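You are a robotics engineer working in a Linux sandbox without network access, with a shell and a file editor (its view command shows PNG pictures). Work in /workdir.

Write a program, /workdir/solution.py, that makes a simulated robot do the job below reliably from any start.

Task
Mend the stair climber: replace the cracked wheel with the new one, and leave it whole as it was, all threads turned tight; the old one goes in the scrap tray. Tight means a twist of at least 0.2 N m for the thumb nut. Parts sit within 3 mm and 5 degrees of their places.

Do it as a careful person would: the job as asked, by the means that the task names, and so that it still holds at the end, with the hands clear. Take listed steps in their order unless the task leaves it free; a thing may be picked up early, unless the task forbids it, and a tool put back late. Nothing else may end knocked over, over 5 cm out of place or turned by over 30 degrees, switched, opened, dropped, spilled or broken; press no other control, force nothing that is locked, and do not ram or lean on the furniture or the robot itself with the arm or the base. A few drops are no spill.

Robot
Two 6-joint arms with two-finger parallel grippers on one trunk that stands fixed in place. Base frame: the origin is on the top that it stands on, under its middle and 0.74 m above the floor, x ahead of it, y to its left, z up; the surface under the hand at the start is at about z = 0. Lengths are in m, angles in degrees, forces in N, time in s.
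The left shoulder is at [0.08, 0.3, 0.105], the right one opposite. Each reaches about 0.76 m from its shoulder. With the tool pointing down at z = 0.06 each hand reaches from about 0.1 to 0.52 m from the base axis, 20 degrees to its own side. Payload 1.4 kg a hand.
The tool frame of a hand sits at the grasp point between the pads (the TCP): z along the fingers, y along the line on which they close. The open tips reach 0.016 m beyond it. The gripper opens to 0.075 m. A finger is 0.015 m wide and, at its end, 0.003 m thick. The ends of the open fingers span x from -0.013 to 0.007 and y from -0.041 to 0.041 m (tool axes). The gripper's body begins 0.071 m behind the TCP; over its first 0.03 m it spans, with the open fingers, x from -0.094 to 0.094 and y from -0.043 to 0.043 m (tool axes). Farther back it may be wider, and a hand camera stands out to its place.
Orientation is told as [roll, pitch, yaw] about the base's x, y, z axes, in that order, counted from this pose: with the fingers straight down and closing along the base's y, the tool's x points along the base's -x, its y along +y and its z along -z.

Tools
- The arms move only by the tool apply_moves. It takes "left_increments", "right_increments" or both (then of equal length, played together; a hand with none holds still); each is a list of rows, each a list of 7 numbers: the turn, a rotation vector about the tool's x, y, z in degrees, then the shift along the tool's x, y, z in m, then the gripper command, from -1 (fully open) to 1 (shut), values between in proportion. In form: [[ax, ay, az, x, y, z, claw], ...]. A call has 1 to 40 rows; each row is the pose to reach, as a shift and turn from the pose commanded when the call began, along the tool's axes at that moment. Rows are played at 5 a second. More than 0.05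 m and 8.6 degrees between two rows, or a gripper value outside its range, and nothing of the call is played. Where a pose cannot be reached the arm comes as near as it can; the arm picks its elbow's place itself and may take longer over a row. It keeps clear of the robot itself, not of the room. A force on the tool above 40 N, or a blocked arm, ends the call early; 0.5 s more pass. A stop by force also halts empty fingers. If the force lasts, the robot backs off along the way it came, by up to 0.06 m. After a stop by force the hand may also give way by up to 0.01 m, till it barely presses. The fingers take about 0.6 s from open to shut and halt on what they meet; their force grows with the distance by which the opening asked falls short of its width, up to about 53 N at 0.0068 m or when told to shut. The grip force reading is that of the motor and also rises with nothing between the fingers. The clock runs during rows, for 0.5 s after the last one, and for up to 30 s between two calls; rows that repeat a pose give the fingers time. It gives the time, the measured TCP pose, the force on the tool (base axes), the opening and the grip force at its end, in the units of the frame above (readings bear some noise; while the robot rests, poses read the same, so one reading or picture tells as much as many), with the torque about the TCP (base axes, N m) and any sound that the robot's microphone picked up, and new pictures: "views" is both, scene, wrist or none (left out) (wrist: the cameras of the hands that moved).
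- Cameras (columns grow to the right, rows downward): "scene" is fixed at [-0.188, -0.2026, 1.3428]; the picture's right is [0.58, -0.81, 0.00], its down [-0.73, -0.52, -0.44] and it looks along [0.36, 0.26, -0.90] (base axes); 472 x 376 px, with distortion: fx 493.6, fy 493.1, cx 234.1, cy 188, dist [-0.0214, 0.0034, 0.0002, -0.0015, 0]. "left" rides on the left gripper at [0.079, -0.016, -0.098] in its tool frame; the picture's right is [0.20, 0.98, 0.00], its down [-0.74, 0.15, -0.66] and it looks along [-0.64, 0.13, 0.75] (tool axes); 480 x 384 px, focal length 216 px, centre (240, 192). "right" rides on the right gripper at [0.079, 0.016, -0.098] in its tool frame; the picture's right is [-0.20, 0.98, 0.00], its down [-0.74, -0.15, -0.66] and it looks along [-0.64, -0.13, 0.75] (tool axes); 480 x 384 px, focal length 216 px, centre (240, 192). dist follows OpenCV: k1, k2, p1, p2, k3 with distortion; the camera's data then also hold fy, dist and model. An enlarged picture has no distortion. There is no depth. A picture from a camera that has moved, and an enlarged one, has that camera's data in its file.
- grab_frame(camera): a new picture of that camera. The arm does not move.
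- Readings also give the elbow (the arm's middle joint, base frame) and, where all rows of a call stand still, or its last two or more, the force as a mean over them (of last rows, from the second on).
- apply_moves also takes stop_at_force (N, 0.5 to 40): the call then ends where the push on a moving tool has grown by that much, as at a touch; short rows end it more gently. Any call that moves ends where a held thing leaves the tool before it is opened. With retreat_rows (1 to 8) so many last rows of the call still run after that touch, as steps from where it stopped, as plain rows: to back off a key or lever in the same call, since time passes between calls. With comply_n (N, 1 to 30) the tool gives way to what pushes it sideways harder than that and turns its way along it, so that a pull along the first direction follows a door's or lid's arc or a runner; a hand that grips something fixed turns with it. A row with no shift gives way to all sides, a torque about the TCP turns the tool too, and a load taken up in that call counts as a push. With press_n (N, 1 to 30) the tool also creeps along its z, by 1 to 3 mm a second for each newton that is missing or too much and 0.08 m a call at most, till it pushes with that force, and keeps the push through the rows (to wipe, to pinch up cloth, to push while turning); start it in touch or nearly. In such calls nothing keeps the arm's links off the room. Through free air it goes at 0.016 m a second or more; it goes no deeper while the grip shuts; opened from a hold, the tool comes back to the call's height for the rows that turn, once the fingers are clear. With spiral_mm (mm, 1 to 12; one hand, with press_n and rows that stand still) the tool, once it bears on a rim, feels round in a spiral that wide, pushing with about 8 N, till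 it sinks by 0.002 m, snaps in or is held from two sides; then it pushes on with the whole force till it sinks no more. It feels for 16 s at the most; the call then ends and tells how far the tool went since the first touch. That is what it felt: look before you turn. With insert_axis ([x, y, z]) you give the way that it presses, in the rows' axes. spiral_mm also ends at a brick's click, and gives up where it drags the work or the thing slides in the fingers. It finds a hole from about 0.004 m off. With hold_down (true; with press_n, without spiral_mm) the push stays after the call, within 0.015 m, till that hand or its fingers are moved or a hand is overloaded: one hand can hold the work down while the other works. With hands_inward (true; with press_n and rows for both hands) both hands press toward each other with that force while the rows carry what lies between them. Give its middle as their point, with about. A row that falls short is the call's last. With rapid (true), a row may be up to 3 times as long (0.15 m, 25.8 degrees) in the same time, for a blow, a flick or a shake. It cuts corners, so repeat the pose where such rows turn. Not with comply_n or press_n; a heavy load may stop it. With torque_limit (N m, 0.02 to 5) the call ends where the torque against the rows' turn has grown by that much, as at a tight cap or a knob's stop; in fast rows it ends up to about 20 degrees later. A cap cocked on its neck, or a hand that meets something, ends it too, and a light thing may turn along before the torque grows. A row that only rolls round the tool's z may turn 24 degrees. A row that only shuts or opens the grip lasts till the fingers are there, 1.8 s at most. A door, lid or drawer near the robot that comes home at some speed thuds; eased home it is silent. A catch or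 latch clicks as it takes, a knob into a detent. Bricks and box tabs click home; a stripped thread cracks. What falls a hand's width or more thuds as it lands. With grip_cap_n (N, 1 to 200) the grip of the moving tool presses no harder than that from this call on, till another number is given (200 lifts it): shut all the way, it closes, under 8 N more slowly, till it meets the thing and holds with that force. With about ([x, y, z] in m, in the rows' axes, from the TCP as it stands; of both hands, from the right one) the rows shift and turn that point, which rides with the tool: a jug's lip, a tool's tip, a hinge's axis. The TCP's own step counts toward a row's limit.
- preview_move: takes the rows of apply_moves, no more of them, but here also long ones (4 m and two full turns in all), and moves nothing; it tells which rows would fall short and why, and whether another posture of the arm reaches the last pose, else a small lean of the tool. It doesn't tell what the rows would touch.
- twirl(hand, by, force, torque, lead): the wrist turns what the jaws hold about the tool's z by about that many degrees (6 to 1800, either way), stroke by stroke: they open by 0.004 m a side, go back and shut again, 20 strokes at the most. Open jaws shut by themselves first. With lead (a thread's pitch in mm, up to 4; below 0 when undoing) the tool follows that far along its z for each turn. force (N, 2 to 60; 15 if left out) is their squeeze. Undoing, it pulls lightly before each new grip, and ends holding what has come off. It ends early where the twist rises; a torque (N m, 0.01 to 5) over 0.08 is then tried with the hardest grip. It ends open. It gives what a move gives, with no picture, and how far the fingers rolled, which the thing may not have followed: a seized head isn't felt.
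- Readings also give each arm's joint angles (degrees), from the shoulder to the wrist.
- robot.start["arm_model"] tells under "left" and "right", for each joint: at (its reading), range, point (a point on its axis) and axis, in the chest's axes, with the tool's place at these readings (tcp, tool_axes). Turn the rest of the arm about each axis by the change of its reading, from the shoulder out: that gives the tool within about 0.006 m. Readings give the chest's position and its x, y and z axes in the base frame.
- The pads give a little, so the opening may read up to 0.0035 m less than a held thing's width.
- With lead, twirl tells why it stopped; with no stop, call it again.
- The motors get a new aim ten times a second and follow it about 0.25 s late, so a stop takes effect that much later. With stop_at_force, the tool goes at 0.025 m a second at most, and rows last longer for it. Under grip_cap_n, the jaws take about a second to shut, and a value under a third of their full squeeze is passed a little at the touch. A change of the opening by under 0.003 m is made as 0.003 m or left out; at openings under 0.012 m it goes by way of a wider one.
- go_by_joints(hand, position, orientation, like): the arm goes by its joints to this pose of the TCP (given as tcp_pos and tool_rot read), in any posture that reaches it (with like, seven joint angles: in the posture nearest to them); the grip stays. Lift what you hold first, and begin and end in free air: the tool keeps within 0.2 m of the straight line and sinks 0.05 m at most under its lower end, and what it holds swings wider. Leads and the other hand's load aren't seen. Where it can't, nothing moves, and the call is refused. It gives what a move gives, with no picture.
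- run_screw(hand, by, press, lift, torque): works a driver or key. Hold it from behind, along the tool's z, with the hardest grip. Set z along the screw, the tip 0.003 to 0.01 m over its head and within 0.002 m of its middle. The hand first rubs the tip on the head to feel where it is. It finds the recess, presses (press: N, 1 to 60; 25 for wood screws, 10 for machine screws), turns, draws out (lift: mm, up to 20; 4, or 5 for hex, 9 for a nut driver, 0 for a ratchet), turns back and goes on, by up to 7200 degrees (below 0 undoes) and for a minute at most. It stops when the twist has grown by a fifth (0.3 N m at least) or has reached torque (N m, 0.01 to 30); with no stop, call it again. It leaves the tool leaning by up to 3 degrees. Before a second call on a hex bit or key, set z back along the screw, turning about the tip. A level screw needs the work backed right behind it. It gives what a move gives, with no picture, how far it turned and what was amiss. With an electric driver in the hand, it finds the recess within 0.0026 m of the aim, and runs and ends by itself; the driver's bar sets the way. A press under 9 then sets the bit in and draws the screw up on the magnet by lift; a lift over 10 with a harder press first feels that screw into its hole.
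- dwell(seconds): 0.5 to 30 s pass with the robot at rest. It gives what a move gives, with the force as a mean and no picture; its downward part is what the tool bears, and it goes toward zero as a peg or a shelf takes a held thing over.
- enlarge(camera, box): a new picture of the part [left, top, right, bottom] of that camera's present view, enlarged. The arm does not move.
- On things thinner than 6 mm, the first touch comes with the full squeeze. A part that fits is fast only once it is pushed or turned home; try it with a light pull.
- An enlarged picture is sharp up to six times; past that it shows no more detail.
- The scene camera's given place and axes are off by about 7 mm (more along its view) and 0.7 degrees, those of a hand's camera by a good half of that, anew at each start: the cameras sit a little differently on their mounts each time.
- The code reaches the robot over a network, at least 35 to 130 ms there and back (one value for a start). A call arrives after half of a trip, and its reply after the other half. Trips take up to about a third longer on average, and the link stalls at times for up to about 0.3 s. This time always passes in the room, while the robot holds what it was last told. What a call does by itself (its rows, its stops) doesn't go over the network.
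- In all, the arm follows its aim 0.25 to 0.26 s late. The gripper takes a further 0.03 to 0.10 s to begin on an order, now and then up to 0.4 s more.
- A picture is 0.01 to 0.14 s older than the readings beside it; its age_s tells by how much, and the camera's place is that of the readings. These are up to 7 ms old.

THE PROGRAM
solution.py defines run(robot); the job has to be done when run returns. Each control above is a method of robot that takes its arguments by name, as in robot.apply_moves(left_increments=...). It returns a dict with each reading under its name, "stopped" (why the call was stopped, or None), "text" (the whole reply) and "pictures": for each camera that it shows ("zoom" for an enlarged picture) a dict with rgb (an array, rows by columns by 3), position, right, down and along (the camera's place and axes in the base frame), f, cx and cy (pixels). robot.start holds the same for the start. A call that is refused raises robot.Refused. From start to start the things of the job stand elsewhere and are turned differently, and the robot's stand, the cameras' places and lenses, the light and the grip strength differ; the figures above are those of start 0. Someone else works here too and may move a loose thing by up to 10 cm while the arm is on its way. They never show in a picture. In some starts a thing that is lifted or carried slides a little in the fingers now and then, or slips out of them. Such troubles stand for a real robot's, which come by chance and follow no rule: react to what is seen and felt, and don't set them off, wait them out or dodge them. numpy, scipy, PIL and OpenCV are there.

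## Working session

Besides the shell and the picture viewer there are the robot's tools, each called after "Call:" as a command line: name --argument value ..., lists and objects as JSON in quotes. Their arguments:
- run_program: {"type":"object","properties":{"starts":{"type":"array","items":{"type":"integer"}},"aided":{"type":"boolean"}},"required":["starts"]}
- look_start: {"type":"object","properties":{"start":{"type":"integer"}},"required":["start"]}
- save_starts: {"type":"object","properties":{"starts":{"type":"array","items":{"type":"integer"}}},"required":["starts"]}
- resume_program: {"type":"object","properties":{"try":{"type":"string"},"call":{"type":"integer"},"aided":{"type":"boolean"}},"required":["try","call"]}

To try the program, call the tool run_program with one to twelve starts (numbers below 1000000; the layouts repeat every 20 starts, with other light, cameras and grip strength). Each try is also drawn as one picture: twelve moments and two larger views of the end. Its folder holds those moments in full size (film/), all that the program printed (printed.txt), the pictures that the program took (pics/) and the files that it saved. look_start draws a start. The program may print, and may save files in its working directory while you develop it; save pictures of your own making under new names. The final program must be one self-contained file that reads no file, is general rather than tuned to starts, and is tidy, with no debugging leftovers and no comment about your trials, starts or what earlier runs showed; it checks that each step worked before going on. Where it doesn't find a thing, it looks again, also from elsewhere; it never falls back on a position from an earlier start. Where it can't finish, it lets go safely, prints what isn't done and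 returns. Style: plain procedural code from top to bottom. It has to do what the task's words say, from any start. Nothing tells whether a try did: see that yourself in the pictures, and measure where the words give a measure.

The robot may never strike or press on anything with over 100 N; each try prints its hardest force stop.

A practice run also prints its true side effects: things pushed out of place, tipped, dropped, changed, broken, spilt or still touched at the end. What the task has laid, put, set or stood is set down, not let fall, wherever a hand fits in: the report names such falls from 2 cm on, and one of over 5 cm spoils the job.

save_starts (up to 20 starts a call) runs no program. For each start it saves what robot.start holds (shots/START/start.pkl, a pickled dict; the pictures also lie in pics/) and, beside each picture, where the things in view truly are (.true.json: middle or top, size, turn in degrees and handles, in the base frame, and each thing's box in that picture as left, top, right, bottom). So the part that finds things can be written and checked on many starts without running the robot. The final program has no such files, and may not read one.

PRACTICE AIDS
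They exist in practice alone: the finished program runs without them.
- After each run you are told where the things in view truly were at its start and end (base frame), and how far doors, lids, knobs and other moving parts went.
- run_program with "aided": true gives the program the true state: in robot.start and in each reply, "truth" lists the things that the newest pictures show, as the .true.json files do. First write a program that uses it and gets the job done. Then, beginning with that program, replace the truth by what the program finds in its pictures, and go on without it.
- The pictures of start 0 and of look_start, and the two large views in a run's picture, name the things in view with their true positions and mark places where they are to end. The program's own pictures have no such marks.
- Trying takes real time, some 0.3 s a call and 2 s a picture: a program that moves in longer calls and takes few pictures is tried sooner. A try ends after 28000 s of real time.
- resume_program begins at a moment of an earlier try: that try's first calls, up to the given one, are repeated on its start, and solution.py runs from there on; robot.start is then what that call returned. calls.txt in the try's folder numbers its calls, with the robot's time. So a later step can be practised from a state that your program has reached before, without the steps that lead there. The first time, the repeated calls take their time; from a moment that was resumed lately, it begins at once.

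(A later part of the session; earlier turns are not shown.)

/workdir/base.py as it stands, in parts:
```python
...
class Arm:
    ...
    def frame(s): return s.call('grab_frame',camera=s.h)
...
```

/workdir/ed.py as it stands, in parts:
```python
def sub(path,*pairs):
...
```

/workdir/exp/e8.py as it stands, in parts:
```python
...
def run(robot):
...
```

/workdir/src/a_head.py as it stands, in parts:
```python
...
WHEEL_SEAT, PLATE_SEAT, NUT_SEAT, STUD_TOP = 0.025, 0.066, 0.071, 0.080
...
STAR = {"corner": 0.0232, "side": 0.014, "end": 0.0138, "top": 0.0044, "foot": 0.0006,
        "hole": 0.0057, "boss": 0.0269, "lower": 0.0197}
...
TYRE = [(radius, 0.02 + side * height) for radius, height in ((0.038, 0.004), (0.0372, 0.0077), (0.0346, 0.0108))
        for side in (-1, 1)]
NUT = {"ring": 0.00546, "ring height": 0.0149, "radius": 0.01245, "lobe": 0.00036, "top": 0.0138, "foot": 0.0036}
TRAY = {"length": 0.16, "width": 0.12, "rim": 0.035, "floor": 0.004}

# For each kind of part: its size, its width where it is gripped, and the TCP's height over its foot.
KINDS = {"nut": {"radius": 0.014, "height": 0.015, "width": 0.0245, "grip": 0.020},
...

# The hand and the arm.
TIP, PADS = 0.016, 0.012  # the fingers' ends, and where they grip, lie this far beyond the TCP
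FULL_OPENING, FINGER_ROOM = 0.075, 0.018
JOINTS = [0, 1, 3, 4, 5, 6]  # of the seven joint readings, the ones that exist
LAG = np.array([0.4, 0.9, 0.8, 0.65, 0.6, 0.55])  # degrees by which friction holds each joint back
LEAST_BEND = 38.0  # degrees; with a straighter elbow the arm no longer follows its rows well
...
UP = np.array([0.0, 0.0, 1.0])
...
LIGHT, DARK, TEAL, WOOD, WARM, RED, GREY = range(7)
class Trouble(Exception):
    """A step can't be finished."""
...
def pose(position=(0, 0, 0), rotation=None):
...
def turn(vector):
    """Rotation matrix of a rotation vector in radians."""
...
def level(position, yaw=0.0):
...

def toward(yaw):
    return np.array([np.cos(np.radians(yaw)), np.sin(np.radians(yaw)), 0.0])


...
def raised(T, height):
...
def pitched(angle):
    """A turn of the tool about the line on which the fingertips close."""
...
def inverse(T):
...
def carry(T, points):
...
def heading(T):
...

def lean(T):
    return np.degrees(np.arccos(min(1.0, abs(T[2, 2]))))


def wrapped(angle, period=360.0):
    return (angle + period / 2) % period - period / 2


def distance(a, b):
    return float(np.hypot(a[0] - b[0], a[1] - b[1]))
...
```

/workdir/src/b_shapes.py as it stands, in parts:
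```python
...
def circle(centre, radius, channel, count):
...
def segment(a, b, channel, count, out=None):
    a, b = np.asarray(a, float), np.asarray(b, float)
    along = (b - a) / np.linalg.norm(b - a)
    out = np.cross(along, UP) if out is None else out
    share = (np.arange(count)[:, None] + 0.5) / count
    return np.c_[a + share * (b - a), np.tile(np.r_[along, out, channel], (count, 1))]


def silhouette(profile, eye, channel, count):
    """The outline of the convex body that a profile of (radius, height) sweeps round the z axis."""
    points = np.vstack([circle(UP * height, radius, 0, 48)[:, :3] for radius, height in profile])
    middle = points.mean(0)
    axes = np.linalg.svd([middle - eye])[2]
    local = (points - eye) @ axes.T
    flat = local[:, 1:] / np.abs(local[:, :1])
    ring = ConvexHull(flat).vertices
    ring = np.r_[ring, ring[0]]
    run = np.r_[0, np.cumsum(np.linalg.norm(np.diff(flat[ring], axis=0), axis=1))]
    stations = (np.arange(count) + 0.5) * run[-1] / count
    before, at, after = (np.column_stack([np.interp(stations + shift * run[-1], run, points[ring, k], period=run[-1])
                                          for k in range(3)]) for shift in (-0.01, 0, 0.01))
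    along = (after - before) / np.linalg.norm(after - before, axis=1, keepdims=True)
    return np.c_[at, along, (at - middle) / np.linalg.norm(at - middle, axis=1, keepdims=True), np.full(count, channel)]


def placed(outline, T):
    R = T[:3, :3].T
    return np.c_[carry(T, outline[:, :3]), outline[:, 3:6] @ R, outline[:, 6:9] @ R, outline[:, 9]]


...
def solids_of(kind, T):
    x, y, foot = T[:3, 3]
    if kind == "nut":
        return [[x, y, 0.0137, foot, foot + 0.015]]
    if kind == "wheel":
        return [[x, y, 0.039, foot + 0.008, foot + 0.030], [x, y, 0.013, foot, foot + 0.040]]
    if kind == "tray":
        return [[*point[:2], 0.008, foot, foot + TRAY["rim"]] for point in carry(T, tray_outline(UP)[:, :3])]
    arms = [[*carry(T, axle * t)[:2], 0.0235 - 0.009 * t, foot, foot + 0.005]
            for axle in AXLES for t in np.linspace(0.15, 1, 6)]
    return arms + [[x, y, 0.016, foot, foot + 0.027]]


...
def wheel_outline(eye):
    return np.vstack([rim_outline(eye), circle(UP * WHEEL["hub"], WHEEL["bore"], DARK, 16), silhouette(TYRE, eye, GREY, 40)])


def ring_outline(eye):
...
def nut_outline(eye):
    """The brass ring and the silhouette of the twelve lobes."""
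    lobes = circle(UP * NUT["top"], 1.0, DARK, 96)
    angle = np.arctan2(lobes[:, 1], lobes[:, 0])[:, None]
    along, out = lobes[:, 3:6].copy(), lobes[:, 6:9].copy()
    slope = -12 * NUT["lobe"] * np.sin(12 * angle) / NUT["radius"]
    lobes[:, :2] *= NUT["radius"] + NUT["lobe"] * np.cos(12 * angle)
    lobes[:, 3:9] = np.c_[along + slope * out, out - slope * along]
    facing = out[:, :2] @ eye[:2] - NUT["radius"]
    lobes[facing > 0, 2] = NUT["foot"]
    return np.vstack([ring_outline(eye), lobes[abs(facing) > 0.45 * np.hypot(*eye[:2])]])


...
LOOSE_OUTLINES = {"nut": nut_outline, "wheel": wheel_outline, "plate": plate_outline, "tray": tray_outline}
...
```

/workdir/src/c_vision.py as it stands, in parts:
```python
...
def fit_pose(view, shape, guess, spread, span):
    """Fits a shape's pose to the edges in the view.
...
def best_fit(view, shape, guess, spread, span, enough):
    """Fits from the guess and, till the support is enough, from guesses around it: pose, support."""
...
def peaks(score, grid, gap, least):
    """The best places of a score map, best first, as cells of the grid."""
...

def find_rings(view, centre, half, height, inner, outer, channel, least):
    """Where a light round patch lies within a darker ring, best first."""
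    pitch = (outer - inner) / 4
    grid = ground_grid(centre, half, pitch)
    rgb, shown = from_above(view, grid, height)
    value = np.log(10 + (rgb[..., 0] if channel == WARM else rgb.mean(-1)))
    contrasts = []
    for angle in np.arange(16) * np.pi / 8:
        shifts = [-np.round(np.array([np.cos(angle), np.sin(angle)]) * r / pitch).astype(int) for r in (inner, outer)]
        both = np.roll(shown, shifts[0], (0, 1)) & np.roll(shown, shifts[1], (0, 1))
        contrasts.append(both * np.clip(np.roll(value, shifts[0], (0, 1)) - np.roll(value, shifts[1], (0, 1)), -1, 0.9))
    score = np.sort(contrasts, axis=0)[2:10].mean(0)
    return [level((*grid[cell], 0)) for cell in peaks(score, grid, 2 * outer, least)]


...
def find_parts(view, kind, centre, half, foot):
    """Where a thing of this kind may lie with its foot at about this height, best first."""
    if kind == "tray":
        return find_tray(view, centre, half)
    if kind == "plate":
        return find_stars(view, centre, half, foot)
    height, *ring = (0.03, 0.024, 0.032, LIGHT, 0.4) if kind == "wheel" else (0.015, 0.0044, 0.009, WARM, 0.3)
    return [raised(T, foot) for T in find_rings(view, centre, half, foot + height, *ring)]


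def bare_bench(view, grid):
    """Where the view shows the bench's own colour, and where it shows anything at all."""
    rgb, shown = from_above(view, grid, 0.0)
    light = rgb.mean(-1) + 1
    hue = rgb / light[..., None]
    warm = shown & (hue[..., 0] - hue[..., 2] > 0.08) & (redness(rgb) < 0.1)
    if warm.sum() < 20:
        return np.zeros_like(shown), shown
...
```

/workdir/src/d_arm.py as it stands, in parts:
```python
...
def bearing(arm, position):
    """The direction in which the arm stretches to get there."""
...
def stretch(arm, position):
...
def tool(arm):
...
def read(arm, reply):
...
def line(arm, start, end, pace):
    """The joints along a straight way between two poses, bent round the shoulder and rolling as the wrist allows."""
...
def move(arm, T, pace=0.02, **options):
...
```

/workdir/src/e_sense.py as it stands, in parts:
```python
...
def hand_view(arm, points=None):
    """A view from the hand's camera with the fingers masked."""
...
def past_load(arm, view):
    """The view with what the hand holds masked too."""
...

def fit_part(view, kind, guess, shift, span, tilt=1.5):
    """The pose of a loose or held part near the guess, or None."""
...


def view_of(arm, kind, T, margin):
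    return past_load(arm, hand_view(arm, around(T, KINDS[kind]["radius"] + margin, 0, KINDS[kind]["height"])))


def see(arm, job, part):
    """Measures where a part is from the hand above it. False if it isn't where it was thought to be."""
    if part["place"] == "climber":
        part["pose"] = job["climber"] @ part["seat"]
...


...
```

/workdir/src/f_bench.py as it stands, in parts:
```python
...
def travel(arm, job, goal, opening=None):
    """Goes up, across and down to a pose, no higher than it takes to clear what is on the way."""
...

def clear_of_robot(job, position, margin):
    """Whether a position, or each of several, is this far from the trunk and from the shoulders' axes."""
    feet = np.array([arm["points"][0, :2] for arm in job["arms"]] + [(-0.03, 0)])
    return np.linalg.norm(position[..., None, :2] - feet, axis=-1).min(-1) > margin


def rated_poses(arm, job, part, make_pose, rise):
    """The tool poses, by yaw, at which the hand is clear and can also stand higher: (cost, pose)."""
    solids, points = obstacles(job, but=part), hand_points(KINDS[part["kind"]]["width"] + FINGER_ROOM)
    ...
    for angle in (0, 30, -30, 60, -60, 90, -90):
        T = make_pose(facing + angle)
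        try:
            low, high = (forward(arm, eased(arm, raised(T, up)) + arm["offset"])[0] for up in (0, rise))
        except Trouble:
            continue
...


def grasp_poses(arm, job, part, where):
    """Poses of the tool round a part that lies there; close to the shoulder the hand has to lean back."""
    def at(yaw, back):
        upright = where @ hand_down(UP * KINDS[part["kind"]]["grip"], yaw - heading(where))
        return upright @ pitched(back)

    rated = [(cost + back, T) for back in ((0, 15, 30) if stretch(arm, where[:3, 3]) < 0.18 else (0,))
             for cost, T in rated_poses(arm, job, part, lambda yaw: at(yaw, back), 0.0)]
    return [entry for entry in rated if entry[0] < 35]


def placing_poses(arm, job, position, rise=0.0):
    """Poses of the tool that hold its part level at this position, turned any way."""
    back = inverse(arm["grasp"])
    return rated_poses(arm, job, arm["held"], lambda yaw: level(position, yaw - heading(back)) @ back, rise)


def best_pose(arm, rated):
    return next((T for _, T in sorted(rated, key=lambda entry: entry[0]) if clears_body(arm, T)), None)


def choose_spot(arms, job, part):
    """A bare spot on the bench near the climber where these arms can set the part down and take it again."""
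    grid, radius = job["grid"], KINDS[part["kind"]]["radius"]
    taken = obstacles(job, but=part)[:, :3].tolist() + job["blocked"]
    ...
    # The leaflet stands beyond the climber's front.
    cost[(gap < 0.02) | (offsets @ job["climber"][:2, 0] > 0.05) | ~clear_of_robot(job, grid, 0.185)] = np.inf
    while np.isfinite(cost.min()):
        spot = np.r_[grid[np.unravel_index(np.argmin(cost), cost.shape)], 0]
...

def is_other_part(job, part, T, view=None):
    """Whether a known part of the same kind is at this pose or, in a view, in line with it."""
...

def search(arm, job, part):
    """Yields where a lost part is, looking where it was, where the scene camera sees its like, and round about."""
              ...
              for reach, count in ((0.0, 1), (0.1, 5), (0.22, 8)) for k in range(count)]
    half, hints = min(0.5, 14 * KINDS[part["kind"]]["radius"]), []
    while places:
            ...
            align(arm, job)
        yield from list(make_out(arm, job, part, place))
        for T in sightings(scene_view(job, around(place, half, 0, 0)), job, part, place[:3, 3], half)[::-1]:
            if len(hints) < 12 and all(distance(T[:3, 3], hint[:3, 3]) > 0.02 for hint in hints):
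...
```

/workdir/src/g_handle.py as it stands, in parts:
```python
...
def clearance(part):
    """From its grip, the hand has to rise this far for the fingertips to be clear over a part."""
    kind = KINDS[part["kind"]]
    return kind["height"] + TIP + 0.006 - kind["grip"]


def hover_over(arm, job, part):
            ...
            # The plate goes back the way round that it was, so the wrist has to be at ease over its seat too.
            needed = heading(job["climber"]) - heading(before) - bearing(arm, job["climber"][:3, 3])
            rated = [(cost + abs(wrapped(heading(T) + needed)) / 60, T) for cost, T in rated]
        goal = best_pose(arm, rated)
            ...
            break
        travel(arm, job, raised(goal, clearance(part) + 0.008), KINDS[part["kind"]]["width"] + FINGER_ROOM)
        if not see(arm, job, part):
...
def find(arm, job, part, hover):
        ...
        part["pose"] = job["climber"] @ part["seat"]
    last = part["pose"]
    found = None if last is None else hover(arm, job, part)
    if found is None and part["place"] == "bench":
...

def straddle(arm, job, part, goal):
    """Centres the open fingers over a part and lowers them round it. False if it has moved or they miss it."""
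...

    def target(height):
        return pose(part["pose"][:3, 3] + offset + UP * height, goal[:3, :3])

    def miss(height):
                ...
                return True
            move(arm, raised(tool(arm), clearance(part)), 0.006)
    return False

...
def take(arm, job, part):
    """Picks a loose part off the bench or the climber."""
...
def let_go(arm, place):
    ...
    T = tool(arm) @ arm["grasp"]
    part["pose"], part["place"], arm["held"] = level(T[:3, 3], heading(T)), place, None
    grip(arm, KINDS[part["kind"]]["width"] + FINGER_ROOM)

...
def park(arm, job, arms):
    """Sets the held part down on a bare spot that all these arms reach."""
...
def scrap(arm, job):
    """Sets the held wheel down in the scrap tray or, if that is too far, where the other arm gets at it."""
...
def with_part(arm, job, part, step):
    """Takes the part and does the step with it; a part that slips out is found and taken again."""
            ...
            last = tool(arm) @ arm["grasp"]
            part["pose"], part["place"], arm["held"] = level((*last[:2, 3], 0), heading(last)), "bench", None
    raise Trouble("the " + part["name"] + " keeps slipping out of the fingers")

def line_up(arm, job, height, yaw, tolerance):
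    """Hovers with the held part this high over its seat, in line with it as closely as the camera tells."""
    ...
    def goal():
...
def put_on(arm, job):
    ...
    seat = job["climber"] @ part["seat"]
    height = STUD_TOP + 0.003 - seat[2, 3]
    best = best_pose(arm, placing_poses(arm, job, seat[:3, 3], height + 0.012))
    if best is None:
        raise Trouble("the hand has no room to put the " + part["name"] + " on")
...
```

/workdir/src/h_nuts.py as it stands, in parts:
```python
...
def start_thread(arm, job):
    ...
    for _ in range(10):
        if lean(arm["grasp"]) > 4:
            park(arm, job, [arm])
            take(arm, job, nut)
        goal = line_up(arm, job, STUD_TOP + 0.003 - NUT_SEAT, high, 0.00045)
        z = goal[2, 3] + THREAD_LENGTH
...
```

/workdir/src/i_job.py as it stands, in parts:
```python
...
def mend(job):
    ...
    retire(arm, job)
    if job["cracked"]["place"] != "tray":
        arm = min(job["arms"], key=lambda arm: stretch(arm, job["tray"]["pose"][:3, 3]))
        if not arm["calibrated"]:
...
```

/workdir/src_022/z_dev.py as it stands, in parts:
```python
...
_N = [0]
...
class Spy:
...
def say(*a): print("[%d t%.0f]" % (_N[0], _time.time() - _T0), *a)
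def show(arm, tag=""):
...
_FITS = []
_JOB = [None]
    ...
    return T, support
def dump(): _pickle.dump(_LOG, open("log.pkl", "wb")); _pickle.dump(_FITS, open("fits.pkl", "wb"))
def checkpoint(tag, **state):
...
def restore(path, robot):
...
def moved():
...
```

View /workdir/m.png

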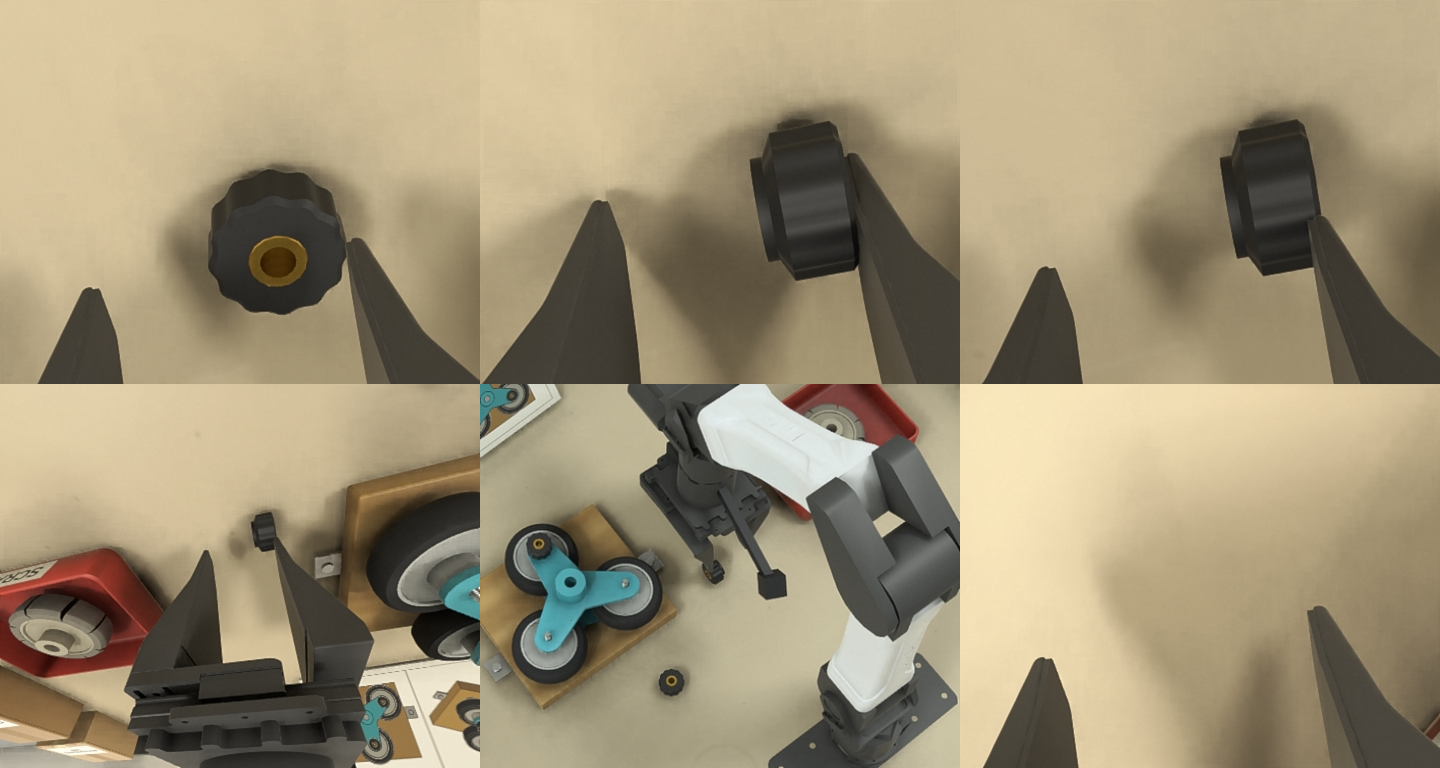

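```bash
cd /workdir && cat > t.py <<'E'
from ed import sub
sub('src/a_head.py',
('''TRAY = {"length"''','''NUT_BODY = [(0.0092, 0.0), (0.0128, 0.0036), (0.0128, 0.0138), (0.0113, 0.0149)]
TRAY = {"length"'''),
(('# For each kind of part:','# The hand and the arm'),'''# For each kind of part: its size, its width where it is gripped, the TCP's height over its foot,
# the height of what shows where it lies, and the tilts (degrees) at which it may lie after a fall.
KINDS = {"nut": {"radius": 0.014, "height": 0.015, "width": 0.0245, "grip": 0.020, "mark": 0.010, "tilts": (25, 90, 180)},
         "plate": {"radius": 0.068, "height": 0.027, "width": 0.029, "grip": 0.025, "mark": 0.005, "tilts": (18, 36)},
         "wheel": {"radius": 0.038, "height": 0.040, "width": 0.023, "grip": 0.0475, "mark": 0.036, "tilts": (25, 50, 80)},
         "tray": {"radius": 0.1, "height": 0.035, "mark": 0.025, "tilts": ()}}

'''),
('''FULL_OPENING, FINGER_ROOM = 0.075, 0.018
''','''FULL_OPENING, FINGER_ROOM = 0.075, 0.018
MOST_PITCH = 36.0  # degrees; with more, the gripper's body would meet the bench
'''),
('''def toward(yaw):''','''def unit(vector):
    return vector / (np.linalg.norm(vector, axis=-1, keepdims=True) + 1e-12)


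def toward(yaw):'''),
('''def lean(T):
    return np.degrees(np.arccos(min(1.0, abs(T[2, 2]))))
''','''def lean(T):
    """The angle between a pose's z and the upright."""
    return np.degrees(np.arccos(np.clip(T[2, 2], -1, 1)))


def pitch_along(grasp):
    """By how much the tool has to pitch to point down the axis of a part that lies so in its frame."""
    return np.degrees(np.arctan2(-grasp[0, 2], -grasp[2, 2]))
'''))
sub('src/b_shapes.py',
('along = (b - a) / np.linalg.norm(b - a)','along = unit(b - a)'),
('def silhouette(profile, eye, channel, count):','def silhouette(profile, sides, eye, channel):'),
('''    points = np.vstack([circle(UP * height, radius, 0, 48)[:, :3] for radius, height in profile])
''','''    points = np.array([toward(360 * k / sides) * radius + UP * height for radius, height in profile for k in range(sides)])
'''),
('stations = (np.arange(count) + 0.5) * run[-1] / count','stations = (np.arange(40) + 0.5) * run[-1] / 40'),
(('    along = (after - before)','def placed('),'''    return np.c_[at, unit(after - before), unit(at - middle), np.full(len(at), channel)]


'''),
('silhouette(TYRE, eye, GREY, 40)','silhouette(TYRE, 36, eye, GREY)'),
('''    """The brass ring and the silhouette of the twelve lobes."""
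''','''    """The brass ring and the silhouette of the twelve lobes."""
    if unit(eye)[2] < 0.45:
        ring = placed(ring_outline(eye), pose(-UP * NUT["ring height"] * (eye[2] < 0)))
        return np.vstack([silhouette(NUT_BODY, 12, eye, DARK)] + [ring] * bool(abs(unit(eye)[2]) > 0.3))
'''),
('''    x, y, foot = T[:3, 3]
''','''    x, y, foot = T[:3, 3]
    if lean(T) > 8:
        radius, height = KINDS[kind]["radius"], KINDS[kind]["height"]
        x, y, z = carry(T, UP * height / 2)
        half = abs(T[2, 2]) * height / 2 + np.hypot(*T[:2, 2]) * radius
        return [[x, y, np.hypot(radius, height / 2), z - half, z + half]]
'''))
sub('src/c_vision.py',
('''def find_rings(view, centre, half, height, inner, outer, channel, least):
    """Where a light round patch lies within a darker ring, best first."""
    pitch = (outer - inner) / 4
''','''def find_rings(view, centre, half, height, light, dark, channel, least):
    """Where the picture is lighter at one radius than at another all round, best first."""
    pitch = min(abs(light - dark) / 4, 0.002)
'''),
('for r in (inner, outer)]','for r in (light, dark)]'),
('peaks(score, grid, 2 * outer, least)','peaks(score, grid, 2 * max(light, dark), least)'),
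(('    height, *ring = ','def bare_bench('),'''    # A wheel shows its rim within the tyre and the bore in its hub, a nut its brass ring and its dark body.
    rings = {"wheel": [(0.03, 0.024, 0.032, LIGHT, 0.4), (0.04, 0.009, 0.002, WARM, 0.45)],
             "nut": [(0.015, 0.0044, 0.009, WARM, 0.3), (0.01, 0.021, 0.003, LIGHT, 0.55)]}[kind]
    return [raised(T, foot) for height, *ring in rings for T in find_rings(view, centre, half, foot + height, *ring)]


'''))
sub('src/e_sense.py',
(('def fit_part(','def view_of('),'''def spread_of(kind, shift, tilt):
    spin = {"nut": 12, "plate": 8, "tray": 8, "wheel": 0.1}[kind]
    return [shift, shift, 0.004, 1.5, 1.5, spin] if kind == "tray" else [shift] * 3 + [tilt, tilt, spin]


def fit_part(view, kind, guess, shift, span):
    """The pose of a loose or held part near the guess, or None."""
    seen, support = best_fit(view, LOOSE_OUTLINES[kind], guess, spread_of(kind, shift, 1.5), span, 0.7)
    return seen if support > 0.5 else None


def fit_fallen(view, kind, guess):
    """Yields (support, pose) for each way in which a part may lie near the guess."""
    mark = pose(UP * KINDS[kind]["mark"])
    for tilt, yaw in [(0, 0)] + [(tilt, yaw) for tilt in KINDS[kind]["tilts"] for yaw in range(0, 360, 45)]:
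        tilted = guess @ mark @ pose(rotation=turn(np.radians(tilt) * toward(yaw))) @ inverse(mark)
        spread = spread_of(kind, 0.012, 12 if tilt % 180 else 1.5)
        seen, support = fit_pose(view, LOOSE_OUTLINES[kind], tilted, spread, 0.4 * KINDS[kind]["radius"])
        yield support - 0.05 * bool(tilt % 90), seen


'''))
sub('src/f_bench.py',
(('def grasp_poses(','def best_pose('),'''def grasp_poses(arm, job, part, where):
    """Poses of the tool round a part that lies there, the cheaper the more nearly they are along its axis."""
    axis, pads = where[:3, 2], carry(where, UP * (KINDS[part["kind"]]["grip"] - PADS))

    def at(yaw, pitch):
        across = unit(toward(yaw + 90) - (toward(yaw + 90) @ axis) * axis)
        down = unit(across[2] * across - UP)
        T = pose(pads - PADS * down, np.c_[np.cross(across, down), across, down])
        return T @ pitched(np.clip(pitch_along(inverse(T) @ where), -MOST_PITCH, MOST_PITCH) + pitch)

    # Close to the shoulder, or beside a tilted part, the hand may have no room to be in line.
    pitches = (0,) if stretch(arm, pads) > 0.18 and lean(where) < 8 else (0, 15, -15, 30, -30)
    return [(cost + abs(pitch_along(inverse(T) @ where)) / 2, T) for pitch in pitches
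            for cost, T in rated_poses(arm, job, part, lambda yaw: at(yaw, pitch), 0.0) if cost < 30]


def placing_poses(arm, job, position, rise=0.0):
    """Poses of the tool that hold its part at this position, turned any way, as nearly upright as it can."""
    pitch = pitch_along(arm["grasp"])
    back = inverse(pitched(np.clip(pitch, -MOST_PITCH, MOST_PITCH) - pitch) @ arm["grasp"])
    return rated_poses(arm, job, arm["held"], lambda yaw: level(position, yaw - heading(back)) @ back, rise)


'''),
('''        T = make_pose(facing + angle)
''','''        T = make_pose(facing + angle)
        if lean(T) < 177 - MOST_PITCH:
            continue
'''),
('& (offsets @ job["climber"][:2, 0] > 0.05)','') if False else
('''    cost[(gap < 0.02) | (offsets @ job["climber"][:2, 0] > 0.05) | ~clear_of_robot(job, grid, 0.185)] = np.inf
''','''    cost[(gap < 0.02) | (offsets @ job["climber"][:2, 0] > 0.05) | ~clear_of_robot(job, grid, 0.185)] = np.inf
'''),
(('def clear_of_robot(','def rated_poses('),'''def clear_of_robot(job, position, margin):
    """Whether a position, or each of several, lies ahead of the trunk and this far from it and the shoulders."""
    feet = np.array([arm["points"][0, :2] for arm in job["arms"]] + [(-0.03, 0)])
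    ahead = position[..., 0] > margin - 0.1
    return ahead & (np.linalg.norm(position[..., None, :2] - feet, axis=-1).min(-1) > margin)


'''),
(('def is_other_part(','def search('),'''def known_marks(job, but):
    """The places at which the other parts show."""
    return np.array([carry(job["climber"] @ part["seat"] if part["place"] == "climber" else part["pose"],
                           UP * KINDS[part["kind"]]["mark"])
                     for part in job["parts"] if part is not but and part["place"] in ("climber", "bench", "tray")
                     and (part["place"] == "climber" or part["pose"] is not None)])


def sightings(view, job, part, centre, half, foot=0.0):
    """Places in the view where the part may lie: within reach, and not in line with another part."""
    eye, places = view["camera"][:3, 3], []
    for T in find_parts(view, part["kind"], centre, half, foot):
        mark = carry(T, UP * KINDS[part["kind"]]["mark"])
        apart = np.linalg.norm(np.cross(known_marks(job, part) - mark, unit(mark - eye)), axis=1).min()
        if (apart > 0.012 or part["kind"] in ("plate", "tray")) and clear_of_robot(job, mark, 0.09) \\
                and carry(inverse(job["climber"]), mark)[0] < 0.19:
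            places.append(T)
    return places[:4]


def make_out(arm, job, part, place):
    """The pose near this one at which the hand's camera makes out the part, on the bench or the climber, or None."""
    kind, view = part["kind"], past_load(arm, hand_view(arm))
    guesses = [T for foot in (0.0, 0.035, 0.07) for T in sightings(view, job, part, place[:3, 3], 0.18, foot)
               if foot == 0 or distance(T[:3, 3], job["climber"][:3, 3]) < 0.13] + [place]
    if part["seat"] is not None and distance(place[:3, 3], (job["climber"] @ part["seat"])[:3, 3]) < 0.03:
        guesses.insert(0, job["climber"] @ part["seat"])
    # The climber's lower star looks much like the plate.
    taken, best = np.vstack([known_marks(job, part), carry(job["climber"], UP * (STAR["lower"] + 0.005))]), (0.5, None)
    for guess in guesses:
        for support, seen in fit_fallen(view_of(arm, kind, guess, 0.02), kind, guess):
            if support > best[0] and np.linalg.norm(taken - carry(seen, UP * KINDS[kind]["mark"]), axis=1).min() > 0.012:
                best = (support, seen)
        if best[0] > 0.7:
            break
    return best[1]


'''),
('''        yield from list(make_out(arm, job, part, place))
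''','''        seen = make_out(arm, job, part, place)
        if seen is not None:
            yield seen
'''),
('min(0.5, 14 * KINDS[part["kind"]]["radius"]), []','0.5 if part["kind"] == "tray" else 0.2, []'))
sub('src/g_handle.py',
(('    last = part["pose"]\n    found','def straddle('),'''    found = None if part["pose"] is None or part["place"] == "lost" else hover(arm, job, part)
    if found is None and part["place"] != "climber":
        part["place"] = "lost"
        for place in search(arm, job, part):
            part["pose"], part["place"] = place, "bench"
            found = hover(arm, job, part)
            if found is not None:
                break
    return found


'''),
('''            needed = heading(job["climber"]) - heading(before) - bearing(arm, job["climber"][:3, 3])
''','''            needed = heading(job["climber"]) - heading(before) - bearing(arm, job["climber"][:3, 3])
'''),
('''    def target(height):
        return pose(part["pose"][:3, 3] + offset + UP * height, goal[:3, :3])
''','''    def target(height):
        return pose(part["pose"][:3, 3] + offset, goal[:3, :3]) @ pose(-UP * height)
'''),
('''            move(arm, raised(tool(arm), clearance(part)), 0.006)
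''','''            move(arm, tool(arm) @ pose(-UP * clearance(part)), 0.006)
'''),
('''    return kind["height"] + TIP + 0.006 - kind["grip"]
''','''    return kind["height"] + TIP + (0.006 if lean(part["pose"]) < 8 else 0.014) - kind["grip"]
'''),
('''travel(arm, job, raised(goal, clearance(part) + 0.008), KINDS''','''travel(arm, job, goal @ pose(-UP * (clearance(part) + 0.008)), KINDS'''),
('''    part["pose"], part["place"], arm["held"] = level(T[:3, 3], heading(T)), place, None
''','''    part["pose"], part["place"], arm["held"] = level(T[:3, 3], heading(T)), place if lean(T) < 20 else "lost", None
'''),
('''    see(arm, job, part)
    move(arm, raised(tool(arm), 0.025), 0.008)
''','''    if part["place"] != "lost":
        see(arm, job, part)
    move(arm, raised(tool(arm), 0.025), 0.008)
'''),
('''level((*last[:2, 3], 0), heading(last)), "bench", None''','''level((*last[:2, 3], 0), heading(last)), "lost", None'''),
('''def line_up(''','''def straighten(arm, job):
    """Sets a part that sits askew in the fingers down, as upright as can be, and takes it afresh."""
    part = arm["held"]
    for _ in range(5):
        if lean(arm["grasp"]) > 175.5:
            return
        park(arm, job, [arm])
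        take(arm, job, part)
    raise Trouble("the " + part["name"] + " can't be held straight")


def line_up('''),
('''    height = STUD_TOP + 0.003 - seat[2, 3]
''','''    height = STUD_TOP + 0.003 - seat[2, 3]
    straighten(arm, job)
'''))
sub('src/h_nuts.py',
('''        if lean(arm["grasp"]) > 4:
            park(arm, job, [arm])
            take(arm, job, nut)
''','''        straighten(arm, job)
'''))
E
python3 t.py; grep -n "lean(" src/*.py | cut -c1-150
```

```text
src/a_head.py:128:def lean(T):
src/b_shapes.py:65:    if lean(T) > 8:
src/f_bench.py:61:        if lean(T) < 177 - MOST_PITCH:
src/f_bench.py:87:    pitches = (0,) if stretch(arm, pads) > 0.18 and lean(where) < 8 else (0, 15, -15, 30, -30)
src/g_handle.py:6:    return kind["height"] + TIP + (0.006 if lean(part["pose"]) < 8 else 0.014) - kind["grip"]
src/g_handle.py:125:    part["pose"], part["place"], arm["held"] = level(T[:3, 3], heading(T)), place if lean(T) < 20 else "lost", None
src/g_handle.py:195:        if lean(arm["grasp"]) > 175.5:
src/z_dev.py:29:    say(tag, "tool", T[:3, 3] * 1000, "yaw %.1f lean %.1f" % (heading(T), lean(T)), "w %.1f" % (arm["opening"] * 1000), "F", r[s + "_f
src/z_dev.py:92:            say(" ", tag, extra, "| tcp", T[:3, 3] * 1000, "yaw %.1f lean %.1f w %.1f" % (heading(T), lean(T), arm["opening"] * 1000),
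```

```bash
cd /workdir && cat > t.py <<'E'
from ed import sub
sub('src/a_head.py',
('''def lean(T):
    """The angle between a pose's z and the upright."""
    return np.degrees(np.arccos(np.clip(T[2, 2], -1, 1)))
''','''def lean(T, direction=UP):
    """The angle between a pose's z and a direction."""
    return np.degrees(np.arccos(np.clip(T[:3, 2] @ direction, -1, 1)))
'''))
sub('src/f_bench.py',
('if lean(T) < 177 - MOST_PITCH:','if lean(T, -UP) > MOST_PITCH + 3:'),
(('def known_marks(','def sightings('),'''def known_marks(job, but):
    """The places at which the other nuts and wheels and the plate show."""
    poses = [(job["climber"] @ part["seat"] if part["place"] == "climber" else part["pose"], part["kind"])
             for part in job["parts"] if part is not but and part["place"] not in ("hand", "lost")]
    return np.array([carry(T, UP * KINDS[kind]["mark"]) for T, kind in poses if T is not None and kind != "tray"])


'''),
('(apart > 0.012 or','(apart > 0.016 or'))
sub('src/g_handle.py',
('if lean(arm["grasp"]) > 175.5:','if lean(arm["grasp"], -UP) < 4.5:'),
('''        part["place"] = "lost"
        for place in search(arm, job, part):
''','''        last, part["place"] = part["pose"], "lost"
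        for _, place in zip(range(3), search(arm, job, part)):
            if part["kind"] == "plate":
                place = place @ level((0, 0, 0), 120 * round(wrapped(heading(last) - heading(place)) / 120))
'''))
sub('src/i_job.py',
('''    if job["cracked"]["place"] != "tray":
''','''    if job["cracked"]["place"] != "tray" and job["tray"]["pose"] is not None:
'''))
s=open('src/z_dev.py').read().replace('lean(T)','lean(T, -UP)')
s=s.replace('def dump():','''_make_out = make_out
def make_out(arm, job, part, place):
    r = _make_out(arm, job, part, place)
    say("  make_out", part["name"], None if r is None else "%s lean %.0f" % (carry(r, UP * KINDS[part["kind"]]["height"] / 2) * 1000, lean(r)), moved())
    return r
_fit_fallen = fit_fallen
def fit_fallen(view, kind, guess):
    out = list(_fit_fallen(view, kind, guess))
    s, T = max(out, key=lambda f: f[0])
    say("      fallen", guess[:3, 3] * 1000, "best %.2f" % s, T[:3, 3] * 1000, "lean %.0f" % lean(T), "all", " ".join("%.0f:%.2f" % (lean(t), q) for q, t in sorted(out, key=lambda f: -f[0])[:6]), "level %.2f" % out[0][0])
    _FITS.append((_N[0], {k: v for k, v in view.items() if k not in ("rgb", "channels", "open")}, np.packbits(view["open"]), "fallen " + kind, (guess, T), s, None))
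    return out
def dump():''')
open('src/z_dev.py','w').write(s)
E
python3 t.py; ls runs/023_start137/ck*; cat > exp/slip.py <<'E'
def run(robot):
    robot = Spy(robot)
    st = restore(CK, robot); job, arm = st["job"], st["arm"]; _JOB[0] = job
    _N[0] = CALL
    read(arm, robot.start); arm["aim"] = arm["q"]; arm["claw"] = 1.0
    part = job["cracked"]
    part["pose"], part["place"] = level((*tool(arm)[:2, 3], 0)), "lost"
    try:
        with_part(arm, job, part, lambda: scrap(arm, job))
        say("done", part["place"])
    finally:
        dump()
E
(echo 'CK, CALL = "/workdir/runs/023_start137/ck_174.pkl", 184'; cat exp/slip.py) > exp/x.py; ./build.sh exp/x.py
```

```text
runs/023_start137/ck_100.pkl
runs/023_start137/ck_147.pkl
runs/023_start137/ck_173.pkl
runs/023_start137/ck_53.pkl
```

```bash
cd /workdir; ls; ls runs | tail -20; wc -l src/*.py; cat build.sh; cat exp/full.py exp/slip.py; ls runs/023_start137 runs/023_start139 runs/023_start130 | grep -v fit_ | head -60
```

```text
__pycache__
ba.py
base.py
build.sh
cal.py
ed.py
exp
kin.py
m.png
mont.py
off.py
pics
plot.py
runs
sheet.py
shots
solution.py
src
src_022
start0
t.py
t2.py
tmp
022_start107
022_start111
022_start112
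022_start113
022_start115
022_start116
022_start118
023_start120
023_start123
023_start124
023_start125
023_start127
023_start128
023_start129
023_start130
023_start133
023_start134
023_start137
023_start139
024_start13
  146 src/a_head.py
  194 src/b_shapes.py
  248 src/c_vision.py
  216 src/d_arm.py
  160 src/e_sense.py
  197 src/f_bench.py
  256 src/g_handle.py
  148 src/h_nuts.py
  128 src/i_job.py
  119 src/z_dev.py
 1812 total
#!/bin/bash
# usage: build.sh [experiment.py]  (dev build)
cd /workdir
python3 - "$@" <<'P'
import sys,glob
parts=sorted(glob.glob('src/[a-y]_*.py'))
if sys.argv[1:]!=['final']: parts+=['src/z_dev.py']+sys.argv[1:]
open('solution.py','w').write('\n\n'.join(open(p).read().rstrip('\n')+'\n' for p in parts))
P
python3 -m py_compile solution.py
_run, _make_job = run, make_job
def make_job(robot):
    _JOB[0] = _make_job(robot); return _JOB[0]
_with_part = with_part
def with_part(arm, job, part, step):
    if _LOG[-1][0] == "apply_moves": checkpoint("%d" % _N[0], job=job, arm=arm)
    return _with_part(arm, job, part, step)
def run(robot):
    try: _run(Spy(robot))
    finally: dump()
def run(robot):
    robot = Spy(robot)
    st = restore(CK, robot); job, arm = st["job"], st["arm"]; _JOB[0] = job
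    _N[0] = CALL
    read(arm, robot.start); arm["aim"] = arm["q"]; arm["claw"] = 1.0
    part = job["cracked"]
    part["pose"], part["place"] = level((*tool(arm)[:2, 3], 0)), "lost"
    try:
        with_part(arm, job, part, lambda: scrap(arm, job))
        say("done", part["place"])
    finally:
        dump()
runs/023_start130:
calls.txt
ck_106.pkl
ck_153.pkl
ck_179.pkl
ck_247.pkl
ck_291.pkl
ck_341.pkl
ck_424.pkl
ck_529.pkl
ck_54.pkl
film
film.png
fits.pkl
log.pkl
log.txt
pics
printed.txt
solution.py
start.pkl

runs/023_start137:
calls.txt
ck_100.pkl
ck_147.pkl
ck_173.pkl
ck_53.pkl
film
film.png
fits.pkl
log.pkl
log.txt
pics
printed.txt
solution.py
start.pkl

runs/023_start139:
calls.txt
ck_145.pkl
ck_165.pkl
ck_54.pkl
ck_99.pkl
film
film.png
fits.pkl
log.pkl
log.txt
pics
printed.txt
solution.py
start.pkl
```

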